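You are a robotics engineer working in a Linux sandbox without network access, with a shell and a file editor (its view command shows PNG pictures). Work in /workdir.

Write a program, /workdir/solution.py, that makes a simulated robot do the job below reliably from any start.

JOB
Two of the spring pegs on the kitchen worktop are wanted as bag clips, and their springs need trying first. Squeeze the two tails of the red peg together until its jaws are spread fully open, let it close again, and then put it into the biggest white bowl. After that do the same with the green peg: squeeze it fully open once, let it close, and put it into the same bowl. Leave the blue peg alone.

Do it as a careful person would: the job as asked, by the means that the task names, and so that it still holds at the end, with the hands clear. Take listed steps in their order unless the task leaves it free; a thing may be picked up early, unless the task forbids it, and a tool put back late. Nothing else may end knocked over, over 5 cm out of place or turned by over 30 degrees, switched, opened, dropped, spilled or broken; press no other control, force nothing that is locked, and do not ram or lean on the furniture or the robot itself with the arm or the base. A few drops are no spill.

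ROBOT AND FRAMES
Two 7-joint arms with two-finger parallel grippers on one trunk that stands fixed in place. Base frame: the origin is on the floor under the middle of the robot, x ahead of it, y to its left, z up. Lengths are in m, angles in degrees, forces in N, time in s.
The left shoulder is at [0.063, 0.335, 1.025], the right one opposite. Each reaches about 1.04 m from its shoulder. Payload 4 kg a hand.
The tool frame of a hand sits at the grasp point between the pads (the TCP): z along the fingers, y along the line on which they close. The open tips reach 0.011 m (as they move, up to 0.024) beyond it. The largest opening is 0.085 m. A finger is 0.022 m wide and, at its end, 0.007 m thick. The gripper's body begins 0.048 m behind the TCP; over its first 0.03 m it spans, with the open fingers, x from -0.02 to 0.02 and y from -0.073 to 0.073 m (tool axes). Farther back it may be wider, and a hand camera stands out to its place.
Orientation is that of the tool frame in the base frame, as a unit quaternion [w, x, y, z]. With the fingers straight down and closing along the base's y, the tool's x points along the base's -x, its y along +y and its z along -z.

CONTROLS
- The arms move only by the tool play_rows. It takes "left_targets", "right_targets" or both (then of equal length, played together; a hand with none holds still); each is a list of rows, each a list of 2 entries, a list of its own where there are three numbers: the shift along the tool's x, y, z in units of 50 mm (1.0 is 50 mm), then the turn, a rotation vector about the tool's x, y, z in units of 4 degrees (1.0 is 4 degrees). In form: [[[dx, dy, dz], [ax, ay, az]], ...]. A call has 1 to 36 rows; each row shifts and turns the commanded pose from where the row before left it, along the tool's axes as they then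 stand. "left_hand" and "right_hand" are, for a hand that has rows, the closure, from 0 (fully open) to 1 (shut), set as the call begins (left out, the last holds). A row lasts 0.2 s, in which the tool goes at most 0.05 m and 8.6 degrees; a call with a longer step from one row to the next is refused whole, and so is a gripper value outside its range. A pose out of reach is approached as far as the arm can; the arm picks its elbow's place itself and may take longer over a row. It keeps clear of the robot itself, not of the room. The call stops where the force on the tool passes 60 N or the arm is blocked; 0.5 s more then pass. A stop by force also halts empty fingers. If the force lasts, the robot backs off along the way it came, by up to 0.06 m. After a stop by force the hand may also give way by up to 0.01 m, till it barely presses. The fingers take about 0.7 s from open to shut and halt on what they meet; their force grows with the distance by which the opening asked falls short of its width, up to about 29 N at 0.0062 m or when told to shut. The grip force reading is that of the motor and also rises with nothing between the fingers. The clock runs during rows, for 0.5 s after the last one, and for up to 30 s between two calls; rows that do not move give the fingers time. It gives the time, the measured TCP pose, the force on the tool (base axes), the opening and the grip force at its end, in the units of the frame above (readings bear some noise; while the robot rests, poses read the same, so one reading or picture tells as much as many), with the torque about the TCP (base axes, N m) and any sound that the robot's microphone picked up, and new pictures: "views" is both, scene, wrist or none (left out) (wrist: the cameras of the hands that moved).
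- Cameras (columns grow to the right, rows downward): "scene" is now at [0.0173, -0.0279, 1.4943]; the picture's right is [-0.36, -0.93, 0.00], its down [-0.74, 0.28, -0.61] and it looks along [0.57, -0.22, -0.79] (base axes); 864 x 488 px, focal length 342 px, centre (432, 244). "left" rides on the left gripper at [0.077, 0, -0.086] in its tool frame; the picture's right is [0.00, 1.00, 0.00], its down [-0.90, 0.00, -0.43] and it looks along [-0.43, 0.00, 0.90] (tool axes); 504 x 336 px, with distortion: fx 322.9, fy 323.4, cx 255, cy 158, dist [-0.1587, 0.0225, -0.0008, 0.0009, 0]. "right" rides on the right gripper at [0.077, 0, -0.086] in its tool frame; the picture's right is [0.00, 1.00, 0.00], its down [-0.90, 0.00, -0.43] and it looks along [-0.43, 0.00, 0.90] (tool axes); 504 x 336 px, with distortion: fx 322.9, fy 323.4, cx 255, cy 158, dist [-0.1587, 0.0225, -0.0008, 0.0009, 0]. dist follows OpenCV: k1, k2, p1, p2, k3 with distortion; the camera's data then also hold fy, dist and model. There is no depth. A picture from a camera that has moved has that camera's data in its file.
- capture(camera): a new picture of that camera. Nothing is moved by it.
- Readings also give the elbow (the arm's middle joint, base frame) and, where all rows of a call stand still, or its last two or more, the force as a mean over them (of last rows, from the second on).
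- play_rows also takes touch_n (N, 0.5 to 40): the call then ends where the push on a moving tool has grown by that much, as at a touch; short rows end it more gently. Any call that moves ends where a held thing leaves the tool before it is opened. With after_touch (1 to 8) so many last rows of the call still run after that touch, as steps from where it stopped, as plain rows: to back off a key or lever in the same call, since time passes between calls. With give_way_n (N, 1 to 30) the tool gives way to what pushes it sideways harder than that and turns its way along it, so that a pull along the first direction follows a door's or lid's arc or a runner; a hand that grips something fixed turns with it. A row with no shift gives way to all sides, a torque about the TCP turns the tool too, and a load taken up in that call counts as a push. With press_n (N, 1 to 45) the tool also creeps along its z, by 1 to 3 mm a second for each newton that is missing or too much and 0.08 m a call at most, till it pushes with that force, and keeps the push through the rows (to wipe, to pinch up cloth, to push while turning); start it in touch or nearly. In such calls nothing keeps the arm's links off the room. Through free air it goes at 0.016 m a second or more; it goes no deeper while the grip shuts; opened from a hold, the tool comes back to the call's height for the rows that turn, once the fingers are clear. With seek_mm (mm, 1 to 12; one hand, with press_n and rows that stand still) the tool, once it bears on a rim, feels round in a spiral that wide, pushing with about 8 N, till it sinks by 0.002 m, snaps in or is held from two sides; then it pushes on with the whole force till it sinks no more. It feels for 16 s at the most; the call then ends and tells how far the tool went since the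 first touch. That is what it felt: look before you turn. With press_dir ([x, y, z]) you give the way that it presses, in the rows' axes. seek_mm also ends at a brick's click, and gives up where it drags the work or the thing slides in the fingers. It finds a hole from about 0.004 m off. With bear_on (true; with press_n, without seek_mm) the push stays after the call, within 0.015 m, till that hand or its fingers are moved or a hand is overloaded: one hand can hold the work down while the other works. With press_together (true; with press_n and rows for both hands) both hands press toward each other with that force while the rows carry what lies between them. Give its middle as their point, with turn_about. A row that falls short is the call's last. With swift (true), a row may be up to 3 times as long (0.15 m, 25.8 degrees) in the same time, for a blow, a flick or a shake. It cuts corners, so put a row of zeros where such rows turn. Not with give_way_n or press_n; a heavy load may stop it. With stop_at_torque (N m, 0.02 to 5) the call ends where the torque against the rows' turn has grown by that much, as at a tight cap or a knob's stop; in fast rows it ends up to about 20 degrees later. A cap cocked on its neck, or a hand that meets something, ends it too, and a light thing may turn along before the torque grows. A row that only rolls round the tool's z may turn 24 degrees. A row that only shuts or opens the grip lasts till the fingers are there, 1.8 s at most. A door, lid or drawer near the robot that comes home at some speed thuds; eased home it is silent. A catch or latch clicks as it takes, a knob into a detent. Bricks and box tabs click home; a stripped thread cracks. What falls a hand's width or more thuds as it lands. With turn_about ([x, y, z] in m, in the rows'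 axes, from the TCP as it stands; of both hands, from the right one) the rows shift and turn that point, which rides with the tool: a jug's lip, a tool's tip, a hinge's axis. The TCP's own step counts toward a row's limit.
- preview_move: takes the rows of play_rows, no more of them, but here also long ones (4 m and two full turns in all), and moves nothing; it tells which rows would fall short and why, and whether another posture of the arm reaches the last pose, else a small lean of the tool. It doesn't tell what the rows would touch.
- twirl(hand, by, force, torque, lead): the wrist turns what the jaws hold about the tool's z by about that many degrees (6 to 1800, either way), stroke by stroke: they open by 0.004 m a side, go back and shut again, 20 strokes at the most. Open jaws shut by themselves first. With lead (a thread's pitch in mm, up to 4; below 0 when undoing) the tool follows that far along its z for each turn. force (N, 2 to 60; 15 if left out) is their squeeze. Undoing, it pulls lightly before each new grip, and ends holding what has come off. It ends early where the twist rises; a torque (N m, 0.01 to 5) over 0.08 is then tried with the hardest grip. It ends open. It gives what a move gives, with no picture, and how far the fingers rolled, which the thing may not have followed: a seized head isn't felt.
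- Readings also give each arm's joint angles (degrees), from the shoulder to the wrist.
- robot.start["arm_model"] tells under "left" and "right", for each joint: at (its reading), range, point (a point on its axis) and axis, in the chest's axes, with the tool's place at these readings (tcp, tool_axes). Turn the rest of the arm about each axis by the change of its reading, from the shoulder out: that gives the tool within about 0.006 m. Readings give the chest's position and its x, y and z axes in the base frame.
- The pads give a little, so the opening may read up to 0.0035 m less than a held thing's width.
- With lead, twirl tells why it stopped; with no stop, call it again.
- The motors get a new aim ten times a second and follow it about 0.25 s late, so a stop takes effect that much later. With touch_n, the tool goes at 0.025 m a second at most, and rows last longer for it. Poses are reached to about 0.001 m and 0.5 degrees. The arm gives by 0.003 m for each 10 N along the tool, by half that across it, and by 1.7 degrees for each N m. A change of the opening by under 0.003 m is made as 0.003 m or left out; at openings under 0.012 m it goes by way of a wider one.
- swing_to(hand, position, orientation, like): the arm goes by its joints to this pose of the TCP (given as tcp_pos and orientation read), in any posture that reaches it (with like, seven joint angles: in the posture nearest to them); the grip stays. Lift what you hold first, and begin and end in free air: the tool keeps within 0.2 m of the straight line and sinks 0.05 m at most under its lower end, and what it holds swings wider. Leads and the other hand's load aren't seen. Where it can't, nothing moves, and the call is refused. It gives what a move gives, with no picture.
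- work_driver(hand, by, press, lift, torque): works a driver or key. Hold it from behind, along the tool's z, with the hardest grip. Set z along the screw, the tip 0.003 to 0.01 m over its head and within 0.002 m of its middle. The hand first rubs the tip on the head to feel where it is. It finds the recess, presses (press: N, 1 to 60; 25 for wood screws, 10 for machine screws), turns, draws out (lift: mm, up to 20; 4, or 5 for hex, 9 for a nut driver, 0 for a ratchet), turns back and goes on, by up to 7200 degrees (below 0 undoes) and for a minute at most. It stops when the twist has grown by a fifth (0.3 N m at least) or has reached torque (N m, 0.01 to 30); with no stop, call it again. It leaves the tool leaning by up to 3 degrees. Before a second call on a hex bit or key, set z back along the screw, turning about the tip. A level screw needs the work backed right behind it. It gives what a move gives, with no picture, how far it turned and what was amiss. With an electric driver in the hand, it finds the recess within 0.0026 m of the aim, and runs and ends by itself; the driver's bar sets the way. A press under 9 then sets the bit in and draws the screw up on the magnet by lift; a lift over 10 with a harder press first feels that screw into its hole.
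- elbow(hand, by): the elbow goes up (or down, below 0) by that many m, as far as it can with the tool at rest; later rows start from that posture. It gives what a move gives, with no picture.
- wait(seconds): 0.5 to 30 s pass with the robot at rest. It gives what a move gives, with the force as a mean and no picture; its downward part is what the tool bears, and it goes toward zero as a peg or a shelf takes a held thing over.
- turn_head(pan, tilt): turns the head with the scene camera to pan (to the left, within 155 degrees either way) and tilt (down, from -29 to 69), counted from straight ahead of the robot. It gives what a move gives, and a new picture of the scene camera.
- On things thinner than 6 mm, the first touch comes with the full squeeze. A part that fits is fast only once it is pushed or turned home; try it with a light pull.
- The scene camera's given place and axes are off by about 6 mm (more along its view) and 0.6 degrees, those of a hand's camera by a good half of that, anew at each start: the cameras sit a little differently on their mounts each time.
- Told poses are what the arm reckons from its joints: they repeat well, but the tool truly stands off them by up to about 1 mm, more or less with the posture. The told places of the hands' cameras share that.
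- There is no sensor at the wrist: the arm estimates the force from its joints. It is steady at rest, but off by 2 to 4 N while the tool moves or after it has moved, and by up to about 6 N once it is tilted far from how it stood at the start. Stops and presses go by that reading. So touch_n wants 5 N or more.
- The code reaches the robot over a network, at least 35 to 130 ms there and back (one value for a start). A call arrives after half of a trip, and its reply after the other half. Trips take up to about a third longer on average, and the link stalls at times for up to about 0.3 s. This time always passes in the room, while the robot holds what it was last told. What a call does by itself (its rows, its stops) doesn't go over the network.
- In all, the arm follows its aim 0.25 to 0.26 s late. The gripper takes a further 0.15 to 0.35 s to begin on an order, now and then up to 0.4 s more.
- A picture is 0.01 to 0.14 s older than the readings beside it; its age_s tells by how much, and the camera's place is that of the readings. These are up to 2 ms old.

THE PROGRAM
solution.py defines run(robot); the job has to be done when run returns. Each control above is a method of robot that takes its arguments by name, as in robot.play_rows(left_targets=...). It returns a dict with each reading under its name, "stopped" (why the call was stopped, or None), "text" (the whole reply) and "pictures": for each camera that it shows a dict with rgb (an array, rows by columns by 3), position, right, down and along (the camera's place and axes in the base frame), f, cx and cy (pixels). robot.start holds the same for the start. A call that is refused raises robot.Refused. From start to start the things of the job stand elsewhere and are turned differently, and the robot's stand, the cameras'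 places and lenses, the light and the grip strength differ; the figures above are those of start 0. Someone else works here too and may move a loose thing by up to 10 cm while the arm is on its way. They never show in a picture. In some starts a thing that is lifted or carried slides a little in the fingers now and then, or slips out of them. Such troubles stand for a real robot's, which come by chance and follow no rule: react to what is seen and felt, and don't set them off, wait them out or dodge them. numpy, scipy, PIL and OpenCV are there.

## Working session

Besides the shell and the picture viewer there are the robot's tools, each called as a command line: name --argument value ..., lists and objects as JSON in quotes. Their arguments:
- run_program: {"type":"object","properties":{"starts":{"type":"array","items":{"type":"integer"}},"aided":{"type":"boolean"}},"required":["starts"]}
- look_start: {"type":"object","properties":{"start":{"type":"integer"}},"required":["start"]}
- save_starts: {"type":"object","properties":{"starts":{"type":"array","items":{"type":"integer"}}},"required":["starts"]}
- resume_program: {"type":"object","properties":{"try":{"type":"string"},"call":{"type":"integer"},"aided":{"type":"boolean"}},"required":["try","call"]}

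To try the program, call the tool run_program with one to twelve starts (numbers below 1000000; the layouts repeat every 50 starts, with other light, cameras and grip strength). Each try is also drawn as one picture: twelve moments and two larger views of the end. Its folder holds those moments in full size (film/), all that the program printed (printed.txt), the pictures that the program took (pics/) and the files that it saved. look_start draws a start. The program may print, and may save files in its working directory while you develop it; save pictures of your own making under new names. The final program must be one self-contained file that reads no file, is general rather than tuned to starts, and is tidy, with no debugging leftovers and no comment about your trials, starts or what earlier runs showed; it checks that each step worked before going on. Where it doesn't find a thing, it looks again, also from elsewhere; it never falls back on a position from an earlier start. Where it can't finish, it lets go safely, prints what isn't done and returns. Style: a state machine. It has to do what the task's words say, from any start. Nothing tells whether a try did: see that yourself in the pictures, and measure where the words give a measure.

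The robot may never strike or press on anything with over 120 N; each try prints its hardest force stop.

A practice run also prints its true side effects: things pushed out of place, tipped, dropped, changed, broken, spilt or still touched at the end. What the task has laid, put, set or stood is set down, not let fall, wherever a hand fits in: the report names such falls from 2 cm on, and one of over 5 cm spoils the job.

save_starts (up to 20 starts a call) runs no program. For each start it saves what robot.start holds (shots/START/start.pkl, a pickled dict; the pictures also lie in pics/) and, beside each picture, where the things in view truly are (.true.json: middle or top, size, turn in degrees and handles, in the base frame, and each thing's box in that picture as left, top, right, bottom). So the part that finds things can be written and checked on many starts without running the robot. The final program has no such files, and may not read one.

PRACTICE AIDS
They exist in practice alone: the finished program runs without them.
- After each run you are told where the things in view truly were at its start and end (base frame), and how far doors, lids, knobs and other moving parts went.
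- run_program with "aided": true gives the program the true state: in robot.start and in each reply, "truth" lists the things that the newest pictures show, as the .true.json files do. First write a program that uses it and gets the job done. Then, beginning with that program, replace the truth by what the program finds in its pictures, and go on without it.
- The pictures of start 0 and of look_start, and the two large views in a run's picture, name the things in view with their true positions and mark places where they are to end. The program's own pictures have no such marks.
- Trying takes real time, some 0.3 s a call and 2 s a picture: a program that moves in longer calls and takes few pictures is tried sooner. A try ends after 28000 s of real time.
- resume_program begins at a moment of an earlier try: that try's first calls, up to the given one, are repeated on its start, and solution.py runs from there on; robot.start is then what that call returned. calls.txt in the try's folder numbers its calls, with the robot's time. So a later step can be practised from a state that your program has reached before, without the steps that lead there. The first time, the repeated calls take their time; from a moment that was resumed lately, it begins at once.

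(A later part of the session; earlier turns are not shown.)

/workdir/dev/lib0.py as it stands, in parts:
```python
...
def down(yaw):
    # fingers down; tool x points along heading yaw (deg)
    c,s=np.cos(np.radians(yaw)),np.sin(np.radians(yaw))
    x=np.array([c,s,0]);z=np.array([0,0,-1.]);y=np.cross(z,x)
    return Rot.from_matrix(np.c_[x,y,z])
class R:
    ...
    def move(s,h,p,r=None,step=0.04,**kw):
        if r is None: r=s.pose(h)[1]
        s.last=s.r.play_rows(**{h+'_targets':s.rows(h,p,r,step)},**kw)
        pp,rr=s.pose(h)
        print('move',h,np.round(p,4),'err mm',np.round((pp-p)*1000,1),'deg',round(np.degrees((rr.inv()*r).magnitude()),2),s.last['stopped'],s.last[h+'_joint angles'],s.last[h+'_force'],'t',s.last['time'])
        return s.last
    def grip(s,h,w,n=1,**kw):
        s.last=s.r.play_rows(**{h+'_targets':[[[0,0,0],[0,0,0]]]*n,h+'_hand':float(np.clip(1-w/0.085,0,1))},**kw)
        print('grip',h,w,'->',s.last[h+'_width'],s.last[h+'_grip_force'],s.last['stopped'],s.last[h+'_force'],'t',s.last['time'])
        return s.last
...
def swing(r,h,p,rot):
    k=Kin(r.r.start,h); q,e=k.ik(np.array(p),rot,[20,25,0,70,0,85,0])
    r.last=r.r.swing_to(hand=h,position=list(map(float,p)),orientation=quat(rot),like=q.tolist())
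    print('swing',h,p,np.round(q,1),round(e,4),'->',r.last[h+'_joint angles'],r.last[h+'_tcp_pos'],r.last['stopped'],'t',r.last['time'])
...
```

run_program --starts '[9]' --aided true

```text
start 9: the program ran to its end; ended at 39 s after 26 calls; force stops 0; side effects: none; picture: runs/003_start9/film.png
truly, at the start (base frame, m): first peg lever middle [0.497, -0.063, 0.915], turned to -0.0 degrees (shut 0.0, open 24.0); clothes peg middle [0.507, -0.066, 0.915], turned -99.0 degrees; noodle bowl middle [0.64, -0.12, 0.946], turned 171.0 degrees; fifth peg lever middle [0.644, 0.191, 0.915], turned to -0.0 degrees (shut 0.0, open 24.0); clothes peg middle [0.644, 0.18, 0.915], turned -167.0 degrees; fourth peg lever middle [0.541, 0.025, 0.915], turned to -0.0 degrees (shut 0.0, open 24.0); clothes peg middle [0.539, 0.014, 0.915], turned 180.0 degrees; dipping dish middle [0.58, 0.25, 0.927], turned 180.0 degrees; dish sponge middle [0.545, 0.4, 0.925]; dipping sauce bottle middle [0.7, 0.25, 0.994], turned -90.0 degrees; mango cube middle [0.613, -0.398, 0.925], turned -176.0 degrees; mango plate middle [0.63, -0.38, 0.919], turned 171.0 degrees
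truly, at the end (base frame, m): first peg lever middle [0.497, -0.063, 0.915], turned to -0.0 degrees (shut 0.0, open 24.0); clothes peg middle [0.507, -0.066, 0.916], turned -99.0 degrees; noodle bowl middle [0.671, -0.059, 0.946], turned 170.0 degrees; fifth peg lever middle [0.644, 0.191, 0.915], turned to -0.0 degrees (shut 0.0, open 24.0); clothes peg middle [0.644, 0.18, 0.915], turned -167.0 degrees; clothes peg middle [0.539, 0.014, 0.915], turned 180.0 degrees; fourth peg lever middle [0.541, 0.025, 0.915], turned to -0.0 degrees (shut 0.0, open 24.0); steamer switch middle [0.777, 0.04, 0.945], slid to -0.0 (shut 0.0, open 0.002); rice cup middle [0.8, -0.18, 0.953], turned -167.0 degrees; mango cube middle [0.612, -0.363, 0.925], turned -171.0 degrees; dipping dish middle [0.58, 0.25, 0.927], turned 180.0 degrees; mango cube middle [0.65, -0.362, 0.925], turned -169.0 degrees; mango plate middle [0.63, -0.38, 0.919], turned 171.0 degrees; mango cube middle [0.613, -0.398, 0.925], turned -176.0 degrees; dipping sauce bottle middle [0.7, 0.25, 0.994], turned -90.0 degrees; mango cube middle [0.649, -0.399, 0.925], turned 180.0 degrees
truly, parts that move: first peg lever turns from 0 (shut) to 24 (open) degrees: -0 at the start, -0 to 24 on the way, -0 at the end; fifth peg lever turns from 0 (shut) to 24 (open) degrees: -0 at the start, -0 to -0 on the way, -0 at the end; fourth peg lever turns from 0 (shut) to 24 (open) degrees: -0 at the start, -0 to -0 on the way, -0 at the end; steamer switch slides from 0 (shut) to 2 (open) mm: -0 at the start, -0 to -0 on the way, -0 at the end
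-> 0.0185 0.1 None [-1.4, -1.0, 1.0] t 27.8
[('first peg lever', [0.497, -0.063, 0.915], None, -0.0, None), ('clothes peg', [0.507, -0.066, 0.916], -99.0, None, 0), ('fifth peg lever', [0.644, 0.191, 0.915], None, -0.0, None), ('clothes peg', [0.644, 0.18, 0.915], -167.0, None, 0), ('clothes peg', [0.539, 0.014, 0.915], 180.0, None, 0), ('fourth peg lever', [0.541, 0.025, 0.915], None, -0.0, None)]
grip right 0.014 -> 0.0168 18.2 None [-1.2, -1.0, 1.0] t 28.9
[('first peg lever', [0.498, -0.063, 0.916], None, -0.0, None), ('clothes peg', [0.508, -0.066, 0.916], -99.0, None, 0), ('fifth peg lever', [0.644, 0.191, 0.915], None, -0.0, None), ('clothes peg', [0.644, 0.18, 0.915], -167.0, None, 0), ('clothes peg', [0.539, 0.014, 0.915], 180.0, None, 0), ('fourth peg lever', [0.541, 0.025, 0.915], None, -0.0, None)]
grip right 0.01 -> 0.0168 22.8 None [-1.2, -0.9, 1.0] t 30.1
[('first peg lever', [0.498, -0.063, 0.916], None, -0.0, None), ('clothes peg', [0.508, -0.066, 0.916], -99.0, None, 0), ('fifth peg lever', [0.644, 0.191, 0.915], None, -0.0, None), ('clothes peg', [0.644, 0.18, 0.915], -167.0, None, 0), ('clothes peg', [0.539, 0.014, 0.915], 180.0, None, 0), ('fourth peg lever', [0.541, 0.025, 0.915], None, -0.0, None)]
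grip right 0.0 -> 0.0147 34.2 None [-1.3, -0.8, 1.1] t 31.6
[('first peg lever', [0.498, -0.062, 0.916], None, 9.7, None), ('clothes peg', [0.507, -0.066, 0.916], -104.0, None, 0), ('fifth peg lever', [0.644, 0.191, 0.915], None, -0.0, None), ('clothes peg', [0.644, 0.18, 0.915], -167.0, None, 0), ('clothes peg', [0.539, 0.014, 0.915], 180.0, None, 0), ('fourth peg lever', [0.541, 0.025, 0.915], None, -0.0, None)]
move right [ 0.502  -0.0618  1.    ] err mm [ 0.5 -0.5 -0.1] deg 0.42 None [29.9, 30.2, -1.8, 74.4, 0.8, 75.1, 49.5] [0.8, -0.9, 0.2] t 33.8
[('first peg lever', [0.498, -0.063, 0.978], None, 9.8, None), ('clothes peg', [0.508, -0.066, 0.978], -104.0, None, 0), ('fifth peg lever', [0.644, 0.191, 0.915], None, -0.0, None), ('clothes peg', [0.644, 0.18, 0.915], -167.0, None, 0), ('clothes peg', [0.539, 0.014, 0.915], 180.0, None, 0), ('fourth peg lever', [0.541, 0.025, 0.915], None, -0.0, None)]
move right [ 0.502  -0.0618  0.937 ] err mm [-0.3 -0.2  0.6] deg 0.27 None [30.1, 33.4, -2.0, 80.9, 1.5, 65.9, 48.8] [-0.3, -0.6, 3.3] t 35.8
grip right 0.04 -> 0.0403 0.1 None [0.7, -1.2, 1.1] t 36.9
move right [ 0.502  -0.0618  1.    ] err mm [-0.4 -0.3  0.6] deg 0.24 None [29.7, 30.5, -2.4, 73.8, 1.3, 76.0, 48.8] [0.0, -1.0, 1.1] t 38.8
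```

```bash
cd /workdir; cut -c1-190 runs/003_start9/printed.txt | grep -v '^left'; ls runs/003_start9/pics/*.png | xargs -n1 basename | tr '\n' ' '
cat > dev/mont.py <<'EOF'
import sys,cv2,numpy as np
out,cols,scale=sys.argv[1],int(sys.argv[2]),float(sys.argv[3])
ims=[]
for f in sys.argv[4:]:
    im=cv2.imread(f); im=cv2.resize(im,None,fx=scale,fy=scale,interpolation=cv2.INTER_CUBIC)
    cv2.putText(im,'/'.join(f.split('/')[-3::2])[:-4],(5,18),0,0.55,(255,0,255),2); ims.append(im)
H=max(i.shape[0] for i in ims);W=max(i.shape[1] for i in ims)
ims=[cv2.copyMakeBorder(i,0,H-i.shape[0],0,W-i.shape[1],0) for i in ims]
while len(ims)%cols: ims.append(np.zeros_like(ims[0]))
cv2.imwrite(out,np.vstack([np.hstack(ims[i:i+cols]) for i in range(0,len(ims),cols)]))
EOF
python3 dev/mont.py dev/a.png 4 0.85 $(ls runs/003_start9/pics/*right.png | tail -n +2 | head -16)
```

```text
swing right [ 0.502  -0.0618  1.1   ] [31.1 28.9 -0.  58.2 -0.  92.9 49.9] 0.0 -> [31.2, 28.9, 0.5, 58.1, -0.4, 93.1, 50.3] [0.502, -0.0621, 1.0999] None t 5.7
move right [ 0.502  -0.0618  1.02  ] err mm [ 0.1  0.1 -0.6] deg 0.24 None [31.1, 29.7, -0.2, 71.6, 0.3, 78.6, 49.8] [-1.3, 0.0, -1.1] t 6.8
grip right 0.05 -> 0.0504 0.1 None [-1.2, 0.2, -0.2] t 8.2
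move right [ 0.4976 -0.0895  0.97  ] err mm [-0.4  0.1 -0.3] deg 0.29 None [28.3, 29.3, -0.4, 81.8, 0.0, 69.0, 52.2] [-0.3, -0.5, 0.3] t 9.3
move right [ 0.4976 -0.0895  0.937 ] err mm [ 0.2  0.2 -0.4] deg 0.29 None [28.1, 31.2, -0.7, 85.0, 0.1, 63.9, 52.1] [-0.6, -0.7, 0.1] t 10.6
[('first peg lever', [0.497, -0.063, 0.915], None, -0.0, None), ('clothes peg', [0.507, -0.066, 0.915], -99.0, None, 0)]
time: 10.6
right_tcp_pos: [0.4978, -0.0893, 0.9366]
right_orientation: [-0.002, 0.761, 0.648, 0.0]
right_force: [-0.6, -0.7, 0.1]
right_torque: [0.28, -0.07, 0.14]
right_width: 0.05
right_grip_force: 0.0
right_joint angles: [28.1, 31.2, -0.7, 85.0, 0.1, 63.9, 52.1]
right_elbow: [0.255, -0.232, 1.3852]
right joints allow a turn about the tool's z of: [280.0, -170.0]
chest position: [-0.0001, -0.0001, 1.0249]
chest axes: [[1.0, 0.0, 0.0], [0.0, 1.0, 0.0], [0.0, 0.0, 1.0]]
head pan, tilt: [-16.0, 50.3]
grip right 0.034 -> 0.0339 0.1 None [-0.7, -0.7, 0.1] t 11.8
[('first peg lever', [0.497, -0.063, 0.915], None, -0.0, None), ('clothes peg', [0.507, -0.066, 0.915], -99.0, None, 0), ('fifth peg lever', [0.644, 0.191, 0.915], None, -0.0, None), ('cloth
grip right 0.03 -> 0.0304 0.1 None [-0.5, -0.6, 0.1] t 12.9
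[('first peg lever', [0.497, -0.063, 0.915], None, -0.0, None), ('clothes peg', [0.507, -0.066, 0.915], -99.0, None, 0), ('fifth peg lever', [0.644, 0.191, 0.915], None, -0.0, None), ('cloth
grip right 0.026 -> 0.0262 0.1 None [-0.7, -0.7, 0.2] t 13.9
[('first peg lever', [0.497, -0.063, 0.915], None, -0.0, None), ('clothes peg', [0.507, -0.066, 0.915], -99.0, None, 0), ('fifth peg lever', [0.644, 0.191, 0.915], None, -0.0, None), ('cloth
grip right 0.022 -> 0.0224 0.0 None [-0.6, -0.8, 0.1] t 14.8
[('first peg lever', [0.497, -0.063, 0.915], None, -0.0, None), ('clothes peg', [0.507, -0.066, 0.916], -99.0, None, 0), ('fifth peg lever', [0.644, 0.191, 0.915], None, -0.0, None), ('cloth
grip right 0.018 -> 0.0178 9.3 None [-0.7, -0.6, 0.3] t 15.8
[('first peg lever', [0.497, -0.062, 0.915], None, 6.6, None), ('clothes peg', [0.507, -0.066, 0.916], -102.0, None, 0), ('fifth peg lever', [0.644, 0.191, 0.915], None, -0.0, None), ('cloth
grip right 0.014 -> 0.0203 9.4 stopped in row 1 (right hand): the held thing left the tool; the commanded pose is now the measured one [-1.0, -0.7, 1.4] t 17.4
[('first peg lever', [0.497, -0.063, 0.916], None, 2.7, None), ('clothes peg', [0.507, -0.066, 0.916], -101.0, None, 0), ('fifth peg lever', [0.644, 0.191, 0.915], None, -0.0, None), ('cloth
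grip right 0.01 -> 0.0136 18.0 None [-0.7, -0.7, 0.1] t 19.0
[('first peg lever', [0.498, -0.062, 0.916], None, 14.3, None), ('clothes peg', [0.507, -0.066, 0.916], -106.0, None, 0), ('fifth peg lever', [0.644, 0.191, 0.915], None, -0.0, None), ('clot
grip right 0.0 -> 0.0109 34.1 None [-0.6, -0.9, 0.0] t 20.6
[('first peg lever', [0.498, -0.062, 0.916], None, 24.0, None), ('clothes peg', [0.507, -0.066, 0.916], -111.0, None, 0), ('fifth peg lever', [0.644, 0.191, 0.915], None, -0.0, None), ('clot
grip right 0.04 -> 0.0403 0.0 None [-0.6, -0.7, 0.0] t 21.8
[('first peg lever', [0.497, -0.063, 0.915], None, -0.0, None), ('clothes peg', [0.507, -0.066, 0.916], -99.0, None, 0), ('fifth peg lever', [0.644, 0.191, 0.915], None, -0.0, None), ('cloth
move right [ 0.4976 -0.0895  0.97  ] err mm [ 0.2 -0.1  0.2] deg 0.29 None [27.9, 29.3, -0.9, 81.6, 0.2, 69.1, 52.0] [-0.4, -0.4, -0.3] t 23.1
move right [ 0.502  -0.0618  0.97  ] err mm [-0.1  0.8 -0.9] deg 0.48 None [30.7, 31.9, -1.1, 77.4, 0.9, 71.0, 49.3] [-0.4, -2.5, 0.3] t 24.3
move right [ 0.502  -0.0618  0.937 ] err mm [ 0.2 -0.3  0.8] deg 0.27 None [30.1, 33.2, -1.4, 81.3, 0.7, 65.4, 49.6] [-1.1, -1.2, 0.4] t 25.6
grip right 0.022 -> 0.0224 0.1 None [-1.3, -0.9, 1.0] t 26.8
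[('first peg lever', [0.497, -0.063, 0.915], None, -0.0, None), ('clothes peg', [0.507, -0.066, 0.916], -99.0, None, 0), ('fifth peg lever', [0.644, 0.191, 0.915], None, -0.0, None), ('cloth
grip right 0.018 -> 0.0185 0.1 None [-1.4, -1.0, 1.0] t 27.8
[('first peg lever', [0.497, -0.063, 0.915], None, -0.0, None), ('clothes peg', [0.507, -0.066, 0.916], -99.0, None, 0), ('fifth peg lever', [0.644, 0.191, 0.915], None, -0.0, None), ('cloth
grip right 0.014 -> 0.0168 18.2 None [-1.2, -1.0, 1.0] t 28.9
[('first peg lever', [0.498, -0.063, 0.916], None, -0.0, None), ('clothes peg', [0.508, -0.066, 0.916], -99.0, None, 0), ('fifth peg lever', [0.644, 0.191, 0.915], None, -0.0, None), ('cloth
grip right 0.01 -> 0.0168 22.8 None [-1.2, -0.9, 1.0] t 30.1
[('first peg lever', [0.498, -0.063, 0.916], None, -0.0, None), ('clothes peg', [0.508, -0.066, 0.916], -99.0, None, 0), ('fifth peg lever', [0.644, 0.191, 0.915], None, -0.0, None), ('cloth
grip right 0.0 -> 0.0147 34.2 None [-1.3, -0.8, 1.1] t 31.6
[('first peg lever', [0.498, -0.062, 0.916], None, 9.7, None), ('clothes peg', [0.507, -0.066, 0.916], -104.0, None, 0), ('fifth peg lever', [0.644, 0.191, 0.915], None, -0.0, None), ('cloth
move right [ 0.502  -0.0618  1.    ] err mm [ 0.5 -0.5 -0.1] deg 0.42 None [29.9, 30.2, -1.8, 74.4, 0.8, 75.1, 49.5] [0.8, -0.9, 0.2] t 33.8
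[('first peg lever', [0.498, -0.063, 0.978], None, 9.8, None), ('clothes peg', [0.508, -0.066, 0.978], -104.0, None, 0), ('fifth peg lever', [0.644, 0.191, 0.915], None, -0.0, None), ('cloth
move right [ 0.502  -0.0618  0.937 ] err mm [-0.3 -0.2  0.6] deg 0.27 None [30.1, 33.4, -2.0, 80.9, 1.5, 65.9, 48.8] [-0.3, -0.6, 3.3] t 35.8
grip right 0.04 -> 0.0403 0.1 None [0.7, -1.2, 1.1] t 36.9
move right [ 0.502  -0.0618  1.    ] err mm [-0.4 -0.3  0.6] deg 0.24 None [29.7, 30.5, -2.4, 73.8, 1.3, 76.0, 48.8] [0.0, -1.0, 1.1] t 38.8
000_left.png 000_right.png 000_scene.png 003_right.png 005_right.png 006_right.png 007_right.png 009_right.png 010_right.png 011_right.png 012_right.png 013_right.png 015_right.png 016_right.png 017_right.png 018_right.png 022_right.png 023_right.png 024_right.png 026_right.png 027_right.png 028_right.png 028_scene.png 
```

View /workdir/dev/a.png

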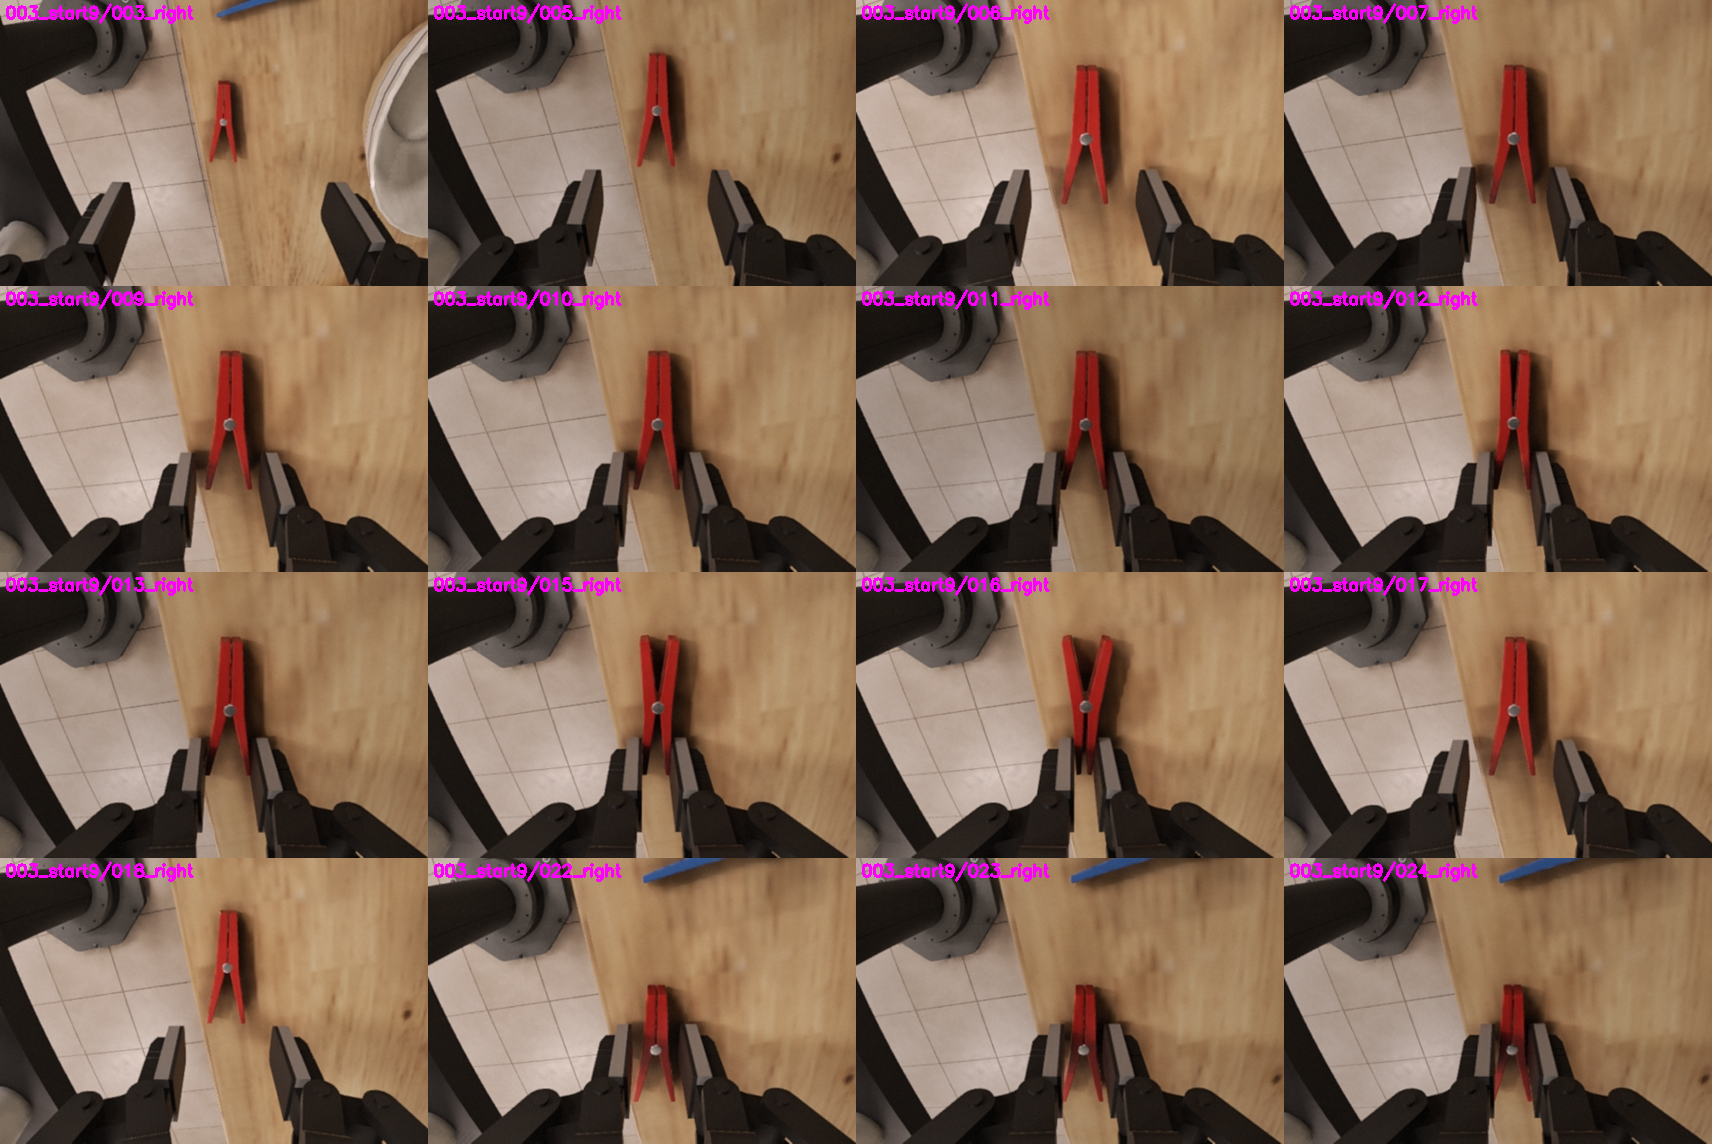

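```bash
cd /workdir; cat > dev/cam.py <<'EOF'
import numpy as np, cv2, json
def load(f):
    p=json.load(open(f[:-4]+'.json')); p={k:(np.array(v) if isinstance(v,list) else v) for k,v in p.items()}
    p['rgb']=cv2.imread(f)[:,:,::-1].copy(); return p
def project(p,X):
    d=X-p['position']; z=d@p['along']; x=d@p['right']/z; y=d@p['down']/z
    if 'dist' in p:
        k1,k2,p1,p2,k3=p['dist']; r=x*x+y*y; s=1+r*(k1+r*(k2+r*k3))
        x,y=x*s+2*p1*x*y+p2*(r+2*x*x),y*s+p1*(r+2*y*y)+2*p2*x*y
    return np.stack([p['f']*x+p['cx'],p.get('fy',p['f'])*y+p['cy']],-1)
def rect(p,o,u,v,nu,nv,res):
    a,b=np.meshgrid((np.arange(nu)-nu/2)*res,(np.arange(nv)-nv/2)*res)
    X=o+a[...,None]*u+b[...,None]*v; m=project(p,X).astype(np.float32)
    return cv2.remap(p['rgb'],m[...,0],m[...,1],cv2.INTER_CUBIC)
EOF
python3 - <<'EOF'
exec(open('/workdir/dev/cam.py').read())
y=np.radians(-99);u=np.array([np.cos(y),np.sin(y),0]);v=np.array([u[1],-u[0],0])
out=[]
for n in ('005','006','016','003'):
    p=load(f'/workdir/runs/003_start9/pics/{n}_right.png')
    im=rect(p,np.array([0.502,-0.0618,0.921]),u,v,800,400,0.0001)
    for i in range(0,800,50): cv2.line(im,(i,0),(i,400),(255,255,255) if i!=400 else (0,0,255),1)
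    for i in range(0,400,50): cv2.line(im,(0,i),(800,i),(255,255,255) if i!=200 else (0,0,255),1)
    out.append(im[:,:,::-1])
cv2.imwrite('/workdir/dev/a.png',np.vstack([np.hstack(out[:2]),np.hstack(out[2:])]))
EOF
python3 - <<'EOF'
import json,glob
seen={}
for i in range(20):
  for c in ('scene','left','right'):
    for t in json.load(open(f'/workdir/shots/{i}/pics/000_{c}.true.json'))['things']:
        if t['name'] not in seen: seen[t['name']]=1; print(i,t)
EOF
grep -o "'name': '[a-z ]*', 'centre': [^}]*}" runs/002_start0/printed.txt | sort -u | grep -v peg | cut -c1-200
```

```text
0 {'name': 'first peg lever', 'centre': [0.674, -0.033, 0.915], 'moves': 'turns', 'axis': [0.0, 0.0, 1.0], 'pivot': [0.67, -0.029, 0.915], 'now': -0.0, 'shut_open': [0.0, 24.0], 'box': [333, 183, 350, 200]}
0 {'name': 'clothes peg', 'centre': [0.67, -0.023, 0.915], 'size': [0.062, 0.011, 0.011], 'yaw': 30.0, 'tilt': 0, 'foot_top_z': [0.91, 0.921], 'box': [327, 187, 348, 200]}
0 {'name': 'noodle bowl', 'centre': [0.623, -0.197, 0.946], 'size': [0.17, 0.162, 0.071], 'yaw': 123.0, 'tilt': 0, 'foot_top_z': [0.91, 0.981], 'box': [374, 147, 447, 202]}
0 {'name': 'fifth peg lever', 'centre': [0.55, 0.01, 0.915], 'moves': 'turns', 'axis': [0.0, 0.0, 1.0], 'pivot': [0.551, 0.015, 0.915], 'now': -0.0, 'shut_open': [0.0, 24.0], 'box': [326, 221, 342, 244]}
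0 {'name': 'fourth peg lever', 'centre': [0.541, -0.025, 0.915], 'moves': 'turns', 'axis': [0.0, 0.0, 1.0], 'pivot': [0.542, -0.03, 0.915], 'now': -0.0, 'shut_open': [0.0, 24.0], 'box': [347, 220, 352, 244]}
0 {'name': 'dipping dish', 'centre': [0.58, 0.2, 0.927], 'size': [0.084, 0.08, 0.033], 'yaw': 180.0, 'tilt': 0, 'foot_top_z': [0.91, 0.943], 'box': [215, 224, 258, 258]}
0 {'name': 'dish sponge', 'centre': [0.545, 0.35, 0.925], 'corners': [[0.516, 0.304, 0.927], [0.574, 0.304, 0.923], [0.574, 0.395, 0.927], [0.516, 0.395, 0.927]], 'top_z': 0.94, 'box': [127, 258, 190, 301]}
0 {'name': 'dipping sauce bottle', 'centre': [0.7, 0.2, 0.994], 'size': [0.054, 0.054, 0.168], 'yaw': -90.0, 'tilt': 0, 'foot_top_z': [0.91, 1.078], 'box': [213, 184, 253, 218]}
0 {'name': 'mango cube', 'centre': [0.612, -0.413, 0.925], 'size': [0.026, 0.024, 0.022], 'yaw': -171.0, 'tilt': 0, 'foot_top_z': [0.914, 0.936], 'box': [487, 161, 500, 174]}
1 {'name': 'dipping sauce bottle lid', 'centre': [0.75, 0.2, 1.073], 'size': [0.034, 0.034, 0.016], 'yaw': -90.0, 'tilt': 0, 'foot_top_z': [1.065, 1.081], 'box': [334, 173, 350, 187]}
2 {'name': 'mango plate', 'centre': [0.63, -0.33, 0.919], 'size': [0.17, 0.162, 0.019], 'yaw': 171.0, 'tilt': 0, 'foot_top_z': [0.91, 0.929], 'box': [498, 205, 555, 249]}
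'name': 'dipping dish', 'centre': [0.58, 0.2, 0.927], 'size': [0.084, 0.08, 0.033], 'yaw': 180.0, 'tilt': 0, 'foot_top_z': [0.91, 0.943]}
'name': 'dipping sauce bottle lid', 'centre': [0.7, 0.2, 1.073], 'size': [0.034, 0.034, 0.016], 'yaw': -90.0, 'tilt': 0, 'foot_top_z': [1.065, 1.081]}
'name': 'dipping sauce bottle', 'centre': [0.7, 0.2, 0.994], 'size': [0.054, 0.054, 0.168], 'yaw': -90.0, 'tilt': 0, 'foot_top_z': [0.91, 1.078]}
'name': 'dish sponge', 'centre': [0.545, 0.35, 0.925], 'corners': [[0.516, 0.304, 0.927], [0.574, 0.304, 0.923], [0.574, 0.395, 0.927], [0.516, 0.395, 0.927]], 'top_z': 0.94}
'name': 'green scouring sponge', 'centre': [0.545, 0.53, 0.922], 'corners': [[0.567, 0.489, 0.924], [0.574, 0.565, 0.926], [0.523, 0.57, 0.92], [0.516, 0.494, 0.922]], 'top_z': 0.934}
'name': 'mango cube', 'centre': [0.612, -0.413, 0.925], 'size': [0.026, 0.024, 0.022], 'yaw': -171.0, 'tilt': 0, 'foot_top_z': [0.914, 0.936]}
'name': 'mango cube', 'centre': [0.613, -0.448, 0.925], 'size': [0.026, 0.024, 0.022], 'yaw': -176.0, 'tilt': 0, 'foot_top_z': [0.914, 0.936]}
'name': 'mango cube', 'centre': [0.649, -0.449, 0.925], 'size': [0.026, 0.024, 0.022], 'yaw': 180.0, 'tilt': 0, 'foot_top_z': [0.914, 0.936]}
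'name': 'mango cube', 'centre': [0.65, -0.412, 0.925], 'size': [0.026, 0.024, 0.022], 'yaw': -169.0, 'tilt': 0, 'foot_top_z': [0.914, 0.936]}
'name': 'mango plate', 'centre': [0.63, -0.43, 0.919], 'size': [0.17, 0.162, 0.019], 'yaw': 171.0, 'tilt': 0, 'foot_top_z': [0.91, 0.929]}
'name': 'noodle bowl', 'centre': [0.623, -0.197, 0.946], 'size': [0.17, 0.162, 0.071], 'yaw': 123.0, 'tilt': 0, 'foot_top_z': [0.91, 0.981]}
'name': 'rice cup', 'centre': [0.8, -0.23, 0.953], 'size': [0.084, 0.08, 0.085], 'yaw': -167.0, 'tilt': 0, 'foot_top_z': [0.91, 0.995]}
'name': 'steamer lid', 'centre': [0.89, -0.01, 1.099], 'size': [0.22, 0.22, 0.057], 'yaw': -90.0, 'tilt': 0, 'foot_top_z': [1.07, 1.127]}
'name': 'steamer switch', 'centre': [0.777, -0.01, 0.945], 'handles': [[0.775, -0.01, 0.945]], 'moves': 'slides', 'axis': [1.0, 0.0, 0.0], 'now': -0.0, 'shut_open': [0.0, 0.002]}
'name': 'steamer tier', 'centre': [0.89, -0.01, 1.033], 'size': [0.26, 0.216, 0.075], 'yaw': -90.0, 'tilt': 0, 'foot_top_z': [0.995, 1.07], 'handles': [[0.89, 0.11, 1.059], [0.89, -0.13, 1.059]]}
```

View /workdir/dev/a.png

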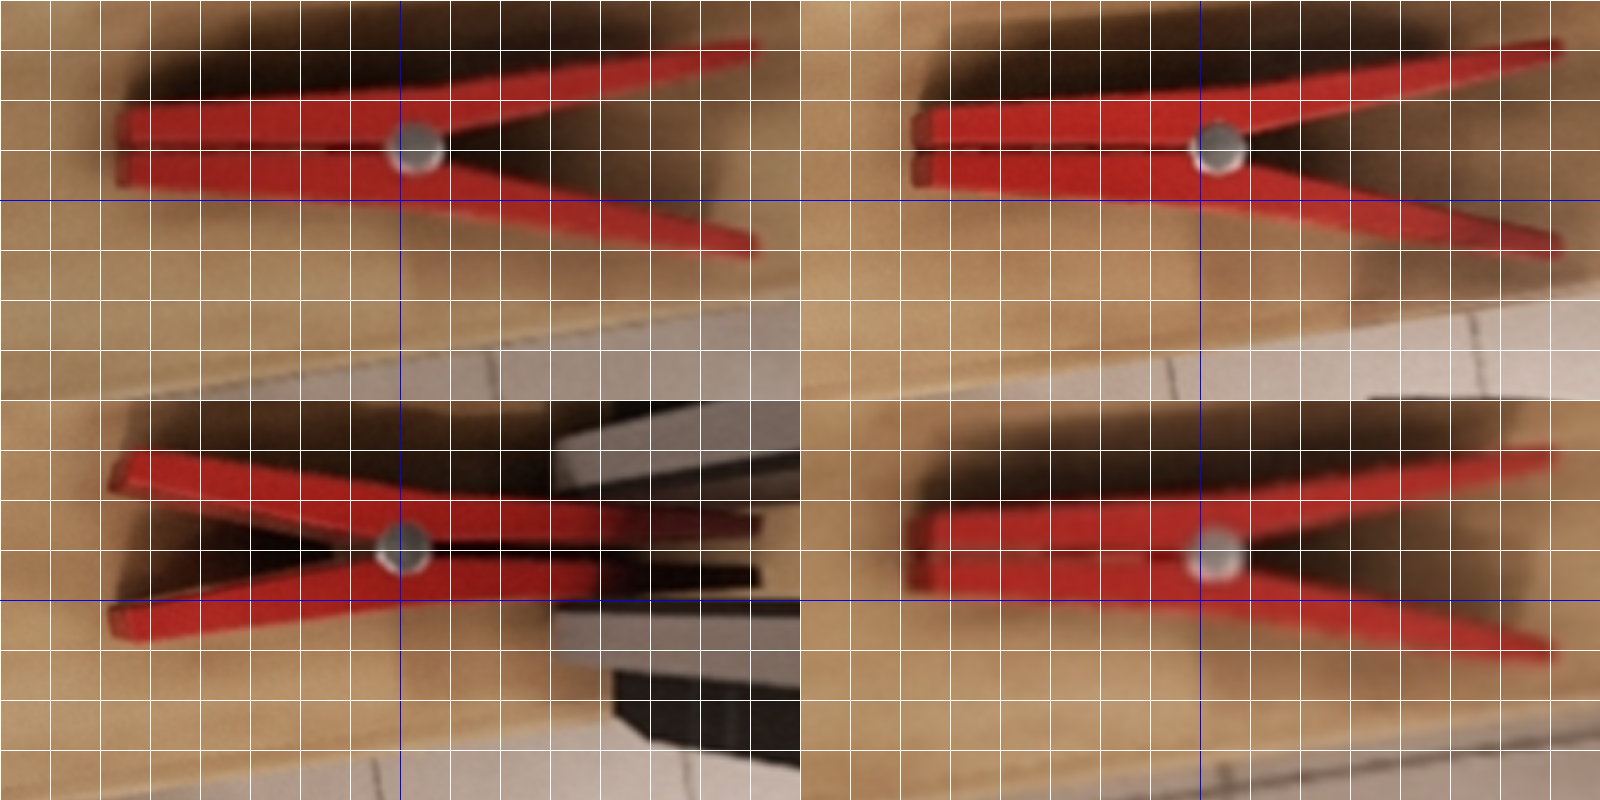

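```bash
cd /workdir; cat >> dev/lib0.py <<'EOF'
def frame(z,x):
    z=np.array(z,float);z/=np.linalg.norm(z);x=np.array(x,float);x-=z*(x@z);x/=np.linalg.norm(x)
    return Rot.from_matrix(np.c_[x,np.cross(z,x),z])
def tilted(head,tilt,spin=0):
    return Rot.from_euler('z',head,degrees=True)*Rot.from_euler('y',-tilt,degrees=True)*down(spin)
EOF
cat > dev/e3.py <<'EOF'
def run(robot):
    r=R(robot)
    swing(r,'left',[0.35,0.40,1.2],down(0))
    swing(r,'right',[0.45,-0.05,1.08],down(0))
    r.grip('right',0.035)
    # left camera looks at the right hand
    swing(r,'left',[0.45,0.2,1.15],frame([0,-1,0.35],[0,0,1]))
    robot.capture(camera='left')
    r.move('right',[0.45,-0.05,1.08],down(90)); robot.capture(camera='left')
    r.move('right',[0.45,-0.05,1.08],down(0))
    r.move('right',[0.45,-0.05,1.08],down(-90)); robot.capture(camera='left')
    r.grip('right',0.085); robot.capture(camera='left');robot.capture(camera='right')
    r.grip('right',0.0); robot.capture(camera='left');robot.capture(camera='right')
    r.grip('right',0.085)
    swing(r,'left',[0.35,0.40,1.2],down(0))
    for p,rot in (([0.55,-0.2,1.17],tilted(15,25)),([0.65,-0.15,1.2],tilted(15,35)),([0.72,-0.05,1.2],tilted(20,40)),([0.8,-0.15,1.2],tilted(15,45)),([0.72,0.1,1.2],tilted(30,45))):
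        swing(r,'right',p,rot); robot.capture(camera='right')
    swing(r,'right',[0.35,-0.40,1.2],down(0))
    for p,rot in (([0.55,0.2,1.17],tilted(-15,25)),([0.65,0.15,1.2],tilted(-15,35)),([0.72,0.05,1.2],tilted(-20,40)),([0.8,0.15,1.2],tilted(-15,45)),([0.72,-0.1,1.2],tilted(-30,45))):
        swing(r,'left',p,rot); robot.capture(camera='left')
    swing(r,'left',[0.35,0.40,1.2],down(0))
    robot.turn_head(pan=0,tilt=38)
EOF
cat dev/lib0.py dev/e3.py > solution.py
```

```text
(no output)
```

run_program --starts '[5]' --aided true

```text
start 5: the program crashed; ended at 19 s after 4 calls; force stops 0; side effects: none; picture: runs/004_start5/film.png
truly, at the start (base frame, m): first peg lever middle [0.89, -0.133, 0.915], turned to -0.0 degrees (shut 0.0, open 24.0); clothes peg middle [0.892, -0.143, 0.915], turned -163.0 degrees; noodle bowl middle [0.671, -0.203, 0.946], turned 23.0 degrees; fifth peg lever middle [0.722, 0.145, 0.915], turned to -0.0 degrees (shut 0.0, open 24.0); clothes peg middle [0.724, 0.135, 0.915], turned -157.0 degrees; clothes peg middle [0.589, -0.036, 0.915], turned 180.0 degrees; fourth peg lever middle [0.591, -0.025, 0.915], turned to -0.0 degrees (shut 0.0, open 24.0); dipping dish middle [0.63, 0.2, 0.927], turned 180.0 degrees; dipping sauce bottle lid middle [0.75, 0.2, 1.073], turned -90.0 degrees; dish sponge middle [0.595, 0.35, 0.925]
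truly, at the end (base frame, m): first peg lever middle [0.89, -0.133, 0.915], turned to -0.0 degrees (shut 0.0, open 24.0); noodle bowl middle [0.671, -0.203, 0.946], turned 23.0 degrees; fifth peg lever middle [0.722, 0.145, 0.915], turned to -0.0 degrees (shut 0.0, open 24.0); clothes peg middle [0.724, 0.135, 0.915], turned -157.0 degrees; clothes peg middle [0.589, -0.036, 0.915], turned 180.0 degrees; fourth peg lever middle [0.591, -0.025, 0.915], turned to -0.0 degrees (shut 0.0, open 24.0); dipping dish middle [0.63, 0.2, 0.927], turned 180.0 degrees; dish sponge middle [0.595, 0.35, 0.925]; dipping sauce bottle lid middle [0.75, 0.2, 1.073], turned -90.0 degrees; green scouring sponge middle [0.595, 0.53, 0.922]; steamer switch middle [0.827, -0.01, 0.945], slid to -0.0 (shut 0.0, open 0.002); dipping sauce bottle middle [0.75, 0.2, 0.994], turned -90.0 degrees; mango cube middle [0.662, -0.414, 0.925], turned -171.0 degrees
truly, parts that move: first peg lever turns from 0 (shut) to 24 (open) degrees: -0 at the start, -0 to -0 on the way, -0 at the end; fifth peg lever turns from 0 (shut) to 24 (open) degrees: -0 at the start, -0 to -0 on the way, -0 at the end; fourth peg lever turns from 0 (shut) to 24 (open) degrees: -0 at the start, -0 to -0 on the way, -0 at the end; steamer switch slides from 0 (shut) to 2 (open) mm: -0 at the start, -0 to -0 on the way, -0 at the end
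swing left [0.35, 0.4, 1.2] [-13.8  -1.3   0.   79.5  -0.  101.8  13.8] 0.0 -> [0.3, -1.8, 13.8, 80.0, 0.2, 101.7, 13.4] [0.3495, 0.4001, 1.2002] None t 7.3
swing right [0.45, -0.05, 1.08] [ 35.5  23.3   0.   70.7   0.   86.  -35.5] 0.0 -> [36.2, 23.4, 1.0, 70.6, -0.3, 86.2, -35.0] [0.4496, -0.0496, 1.0796] None t 17.3
grip right 0.035 -> 0.0355 0.1 None [-1.3, 1.0, 1.0] t 18.8
Traceback (most recent call last):
  File "solution.py", line 78, in run
    swing(r,'left',[0.45,0.2,1.15],frame([0,-1,0.35],[0,0,1]))
    ~~~~~^^^^^^^^^^^^^^^^^^^^^^^^^^^^^^^^^^^^^^^^^^^^^^^^^^^^^
  File "solution.py", line 63, in swing
    r.last=r.r.swing_to(hand=h,position=list(map(float,p)),orientation=quat(rot),like=q.tolist())
           ~~~~~~~~~~~~^^^^^^^^^^^^^^^^^^^^^^^^^^^^^^^^^^^^^^^^^^^^^^^^^^^^^^^^^^^^^^^^^^^^^^^^^^
Refused: it found no way there; nothing moved
```

```bash
cd /workdir; python3 - <<'EOF'
s=open('dev/e3.py').read()
s=s.replace("swing(r,'left',[0.45,0.2,1.15],frame([0,-1,0.35],[0,0,1]))","swing(r,'left',[0.45,0.25,1.17],frame([0,-1,0.0],[1,0,0]))")
s=s.replace("swing(r,'right',[0.45,-0.05,1.08],down(0))","swing(r,'right',[0.42,-0.05,1.08],down(0))").replace("[0.45,-0.05,1.08]","[0.42,-0.05,1.08]")
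s=s.replace("robot.capture(camera='left')\n    r.move","robot.capture(camera='left');robot.capture(camera='scene')\n    r.move")
s="_sw=swing\ndef swing(r,*a):\n    try: _sw(r,*a)\n    except r.r.Refused as e: print('REFUSED',a[:2],e)\n"+s
open('dev/e3.py','w').write(s)
EOF
cat dev/lib0.py dev/e3.py > solution.py
```

```text
(no output)
```

run_program --starts '[5]' --aided true

```text
start 5: the program ran to its end; ended at 75 s after 43 calls; force stops 0; side effects: none; picture: runs/005_start5/film.png
truly, at the start (base frame, m): first peg lever middle [0.89, -0.133, 0.915], turned to -0.0 degrees (shut 0.0, open 24.0); clothes peg middle [0.892, -0.143, 0.915], turned -163.0 degrees; noodle bowl middle [0.671, -0.203, 0.946], turned 23.0 degrees; fifth peg lever middle [0.722, 0.145, 0.915], turned to -0.0 degrees (shut 0.0, open 24.0); clothes peg middle [0.724, 0.135, 0.915], turned -157.0 degrees; clothes peg middle [0.589, -0.036, 0.915], turned 180.0 degrees; fourth peg lever middle [0.591, -0.025, 0.915], turned to -0.0 degrees (shut 0.0, open 24.0); dipping dish middle [0.63, 0.2, 0.927], turned 180.0 degrees; dipping sauce bottle lid middle [0.75, 0.2, 1.073], turned -90.0 degrees; dish sponge middle [0.595, 0.35, 0.925]
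truly, at the end (base frame, m): first peg lever middle [0.89, -0.133, 0.915], turned to -0.0 degrees (shut 0.0, open 24.0); clothes peg middle [0.892, -0.143, 0.915], turned -163.0 degrees; noodle bowl middle [0.671, -0.203, 0.946], turned 23.0 degrees; clothes peg middle [0.724, 0.135, 0.915], turned -157.0 degrees; dish sponge middle [0.595, 0.35, 0.925]; green scouring sponge middle [0.595, 0.53, 0.922]; mango cube middle [0.662, -0.414, 0.925], turned -171.0 degrees; mango cube middle [0.663, -0.449, 0.925], turned -176.0 degrees; mango plate middle [0.68, -0.43, 0.919], turned 171.0 degrees; dipping dish middle [0.63, 0.2, 0.927], turned 180.0 degrees; mango cube middle [0.7, -0.412, 0.925], turned -169.0 degrees; mango cube middle [0.699, -0.449, 0.925], turned 180.0 degrees
truly, parts that move: first peg lever turns from 0 (shut) to 24 (open) degrees: -0 at the start, -0 to -0 on the way, -0 at the end; fifth peg lever turns from 0 (shut) to 24 (open) degrees: -0 at the start, -0 to -0 on the way, -0 at the end; fourth peg lever turns from 0 (shut) to 24 (open) degrees: -0 at the start, -0 to -0 on the way, -0 at the end; steamer switch slides from 0 (shut) to 2 (open) mm: -0 at the start, -0 to -0 on the way, -0 at the end; blender speed dial turns from 0 (shut) to 120 (open) degrees: 0 at the start, 0 to 0 on the way, 0 at the end
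6.4, 75.3, 6.1, 84.6, 46.9] [-1.5, -0.3, -0.9] t 26.2
move right [ 0.42 -0.05  1.08] err mm [-0.1  0.1  0. ] deg 0.28 None [37.6, 19.8, 0.1, 75.8, -0.3, 84.2, -37.6] [-0.6, 0.1, 1.6] t 29.3
move right [ 0.42 -0.05  1.08] err mm [-0.8  0.   0. ] deg 0.3 None [48.6, 19.7, 16.2, 76.6, -5.4, 84.2, -123.0] [-0.8, 1.0, 0.1] t 32.4
grip right 0.085 -> 0.0851 0.1 None [-0.5, 0.2, 0.6] t 34.2
grip right 0.0 -> 0.0 22.8 None [-0.5, 0.4, 0.6] t 36.3
grip right 0.085 -> 0.0848 0.1 None [-0.6, 0.4, 1.0] t 38.2
swing left [0.35, 0.4, 1.2] [-13.8  -1.3   0.   79.5  -0.  101.8  13.8] 0.0 -> [-14.1, -1.3, -0.4, 79.5, 0.0, 101.8, 13.8] [0.3501, 0.3998, 1.2] None t 42.4
swing right [0.55, -0.2, 1.17] [14.6  8.5  0.  79.8 -0.2 66.7  0.4] 0.0 -> [16.7, 8.3, 2.6, 79.9, -0.8, 66.8, 0.6] [0.5494, -0.2004, 1.1702] None t 49.3
swing right [0.65, -0.15, 1.2] [17.6 17.5  0.  67.5  1.7 60.  -3. ] 0.0 -> [19.1, 17.7, 2.2, 67.0, 0.8, 60.6, -2.3] [0.6506, -0.1496, 1.1996] None t 50.7
swing right [0.72, -0.05, 1.2] [24.  29.5  0.  52.   3.  58.6 -4.6] 0.0 -> [24.6, 29.6, 1.1, 52.0, 2.3, 58.5, -4.5] [0.7203, -0.0498, 1.1996] None t 52.3
swing right [0.8, -0.15, 1.2] [13.  33.3  0.  48.9 -1.8 52.8  2.5] 0.0 -> [13.2, 33.2, 0.3, 49.2, -1.9, 52.5, 2.6] [0.7993, -0.1488, 1.2002] None t 54.4
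swing right [0.72, 0.1, 1.2] [34.1 38.4 -0.  39.7  3.5 57.  -4.8] 0.0 -> [33.8, 38.6, -0.5, 39.4, 3.6, 57.3, -4.6] [0.7201, 0.0994, 1.2002] None t 56.9
swing right [0.35, -0.4, 1.2] [-13.8  -1.3   0.   79.5   0.  101.8  13.8] 0.0 -> [-10.3, -1.3, 3.5, 79.4, 0.2, 101.9, 13.8] [0.3497, -0.4009, 1.201] None t 59.9
swing left [0.55, 0.2, 1.17] [14.6  8.4  0.  79.8 -0.2 66.7  0.4] 0.0 -> [10.9, 8.9, -4.6, 79.3, 0.9, 67.1, -0.5] [0.5506, 0.1997, 1.1698] None t 62.5
swing left [0.65, 0.15, 1.2] [17.6 17.4  0.  67.6  1.7 60.  -3. ] 0.0 -> [17.6, 17.6, 0.0, 67.2, 1.7, 60.5, -3.2] [0.6496, 0.1496, 1.2001] None t 64.0
swing left [0.72, 0.05, 1.2] [24.  29.5  0.  52.   3.  58.5 -4.6] 0.0 -> [23.3, 29.6, -1.1, 51.8, 3.6, 58.7, -5.0] [0.7205, 0.0509, 1.1999] None t 66.2
swing left [0.8, 0.15, 1.2] [13.  33.3  0.  48.9 -1.8 52.8  2.5] 0.0 -> [12.4, 33.3, -1.6, 49.1, -0.3, 52.4, 1.5] [0.8, 0.1494, 1.1998] None t 68.3
swing left [0.72, -0.1, 1.2] [34.1 38.4 -0.  39.8  3.5 56.9 -4.8] 0.0 -> [33.3, 38.5, -2.1, 39.6, 5.1, 57.2, -5.6] [0.7199, -0.0993, 1.2003] None t 70.8
swing left [0.35, 0.4, 1.2] [-13.8  -1.3   0.   79.5  -0.  101.8  13.8] 0.0 -> [-4.4, -1.6, 9.0, 79.8, 0.4, 101.7, 13.5] [0.3501, 0.4005, 1.2001] None t 74.0
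```

```bash
cd /workdir; ls runs/005_start5/pics/*.png | xargs -n1 basename | tr '\n' ' '; python3 dev/mont.py dev/a.png 4 0.85 $(ls runs/005_start5/pics/*.png | grep -v scene | grep -v 000_ | head -20)
```

```text
000_left.png 000_right.png 000_scene.png 008_left.png 009_scene.png 011_left.png 012_scene.png 016_left.png 018_left.png 019_right.png 021_left.png 022_right.png 028_right.png 030_right.png 032_right.png 035_right.png 037_right.png 041_left.png 043_left.png 046_left.png 048_left.png 050_left.png 053_scene.png 
```

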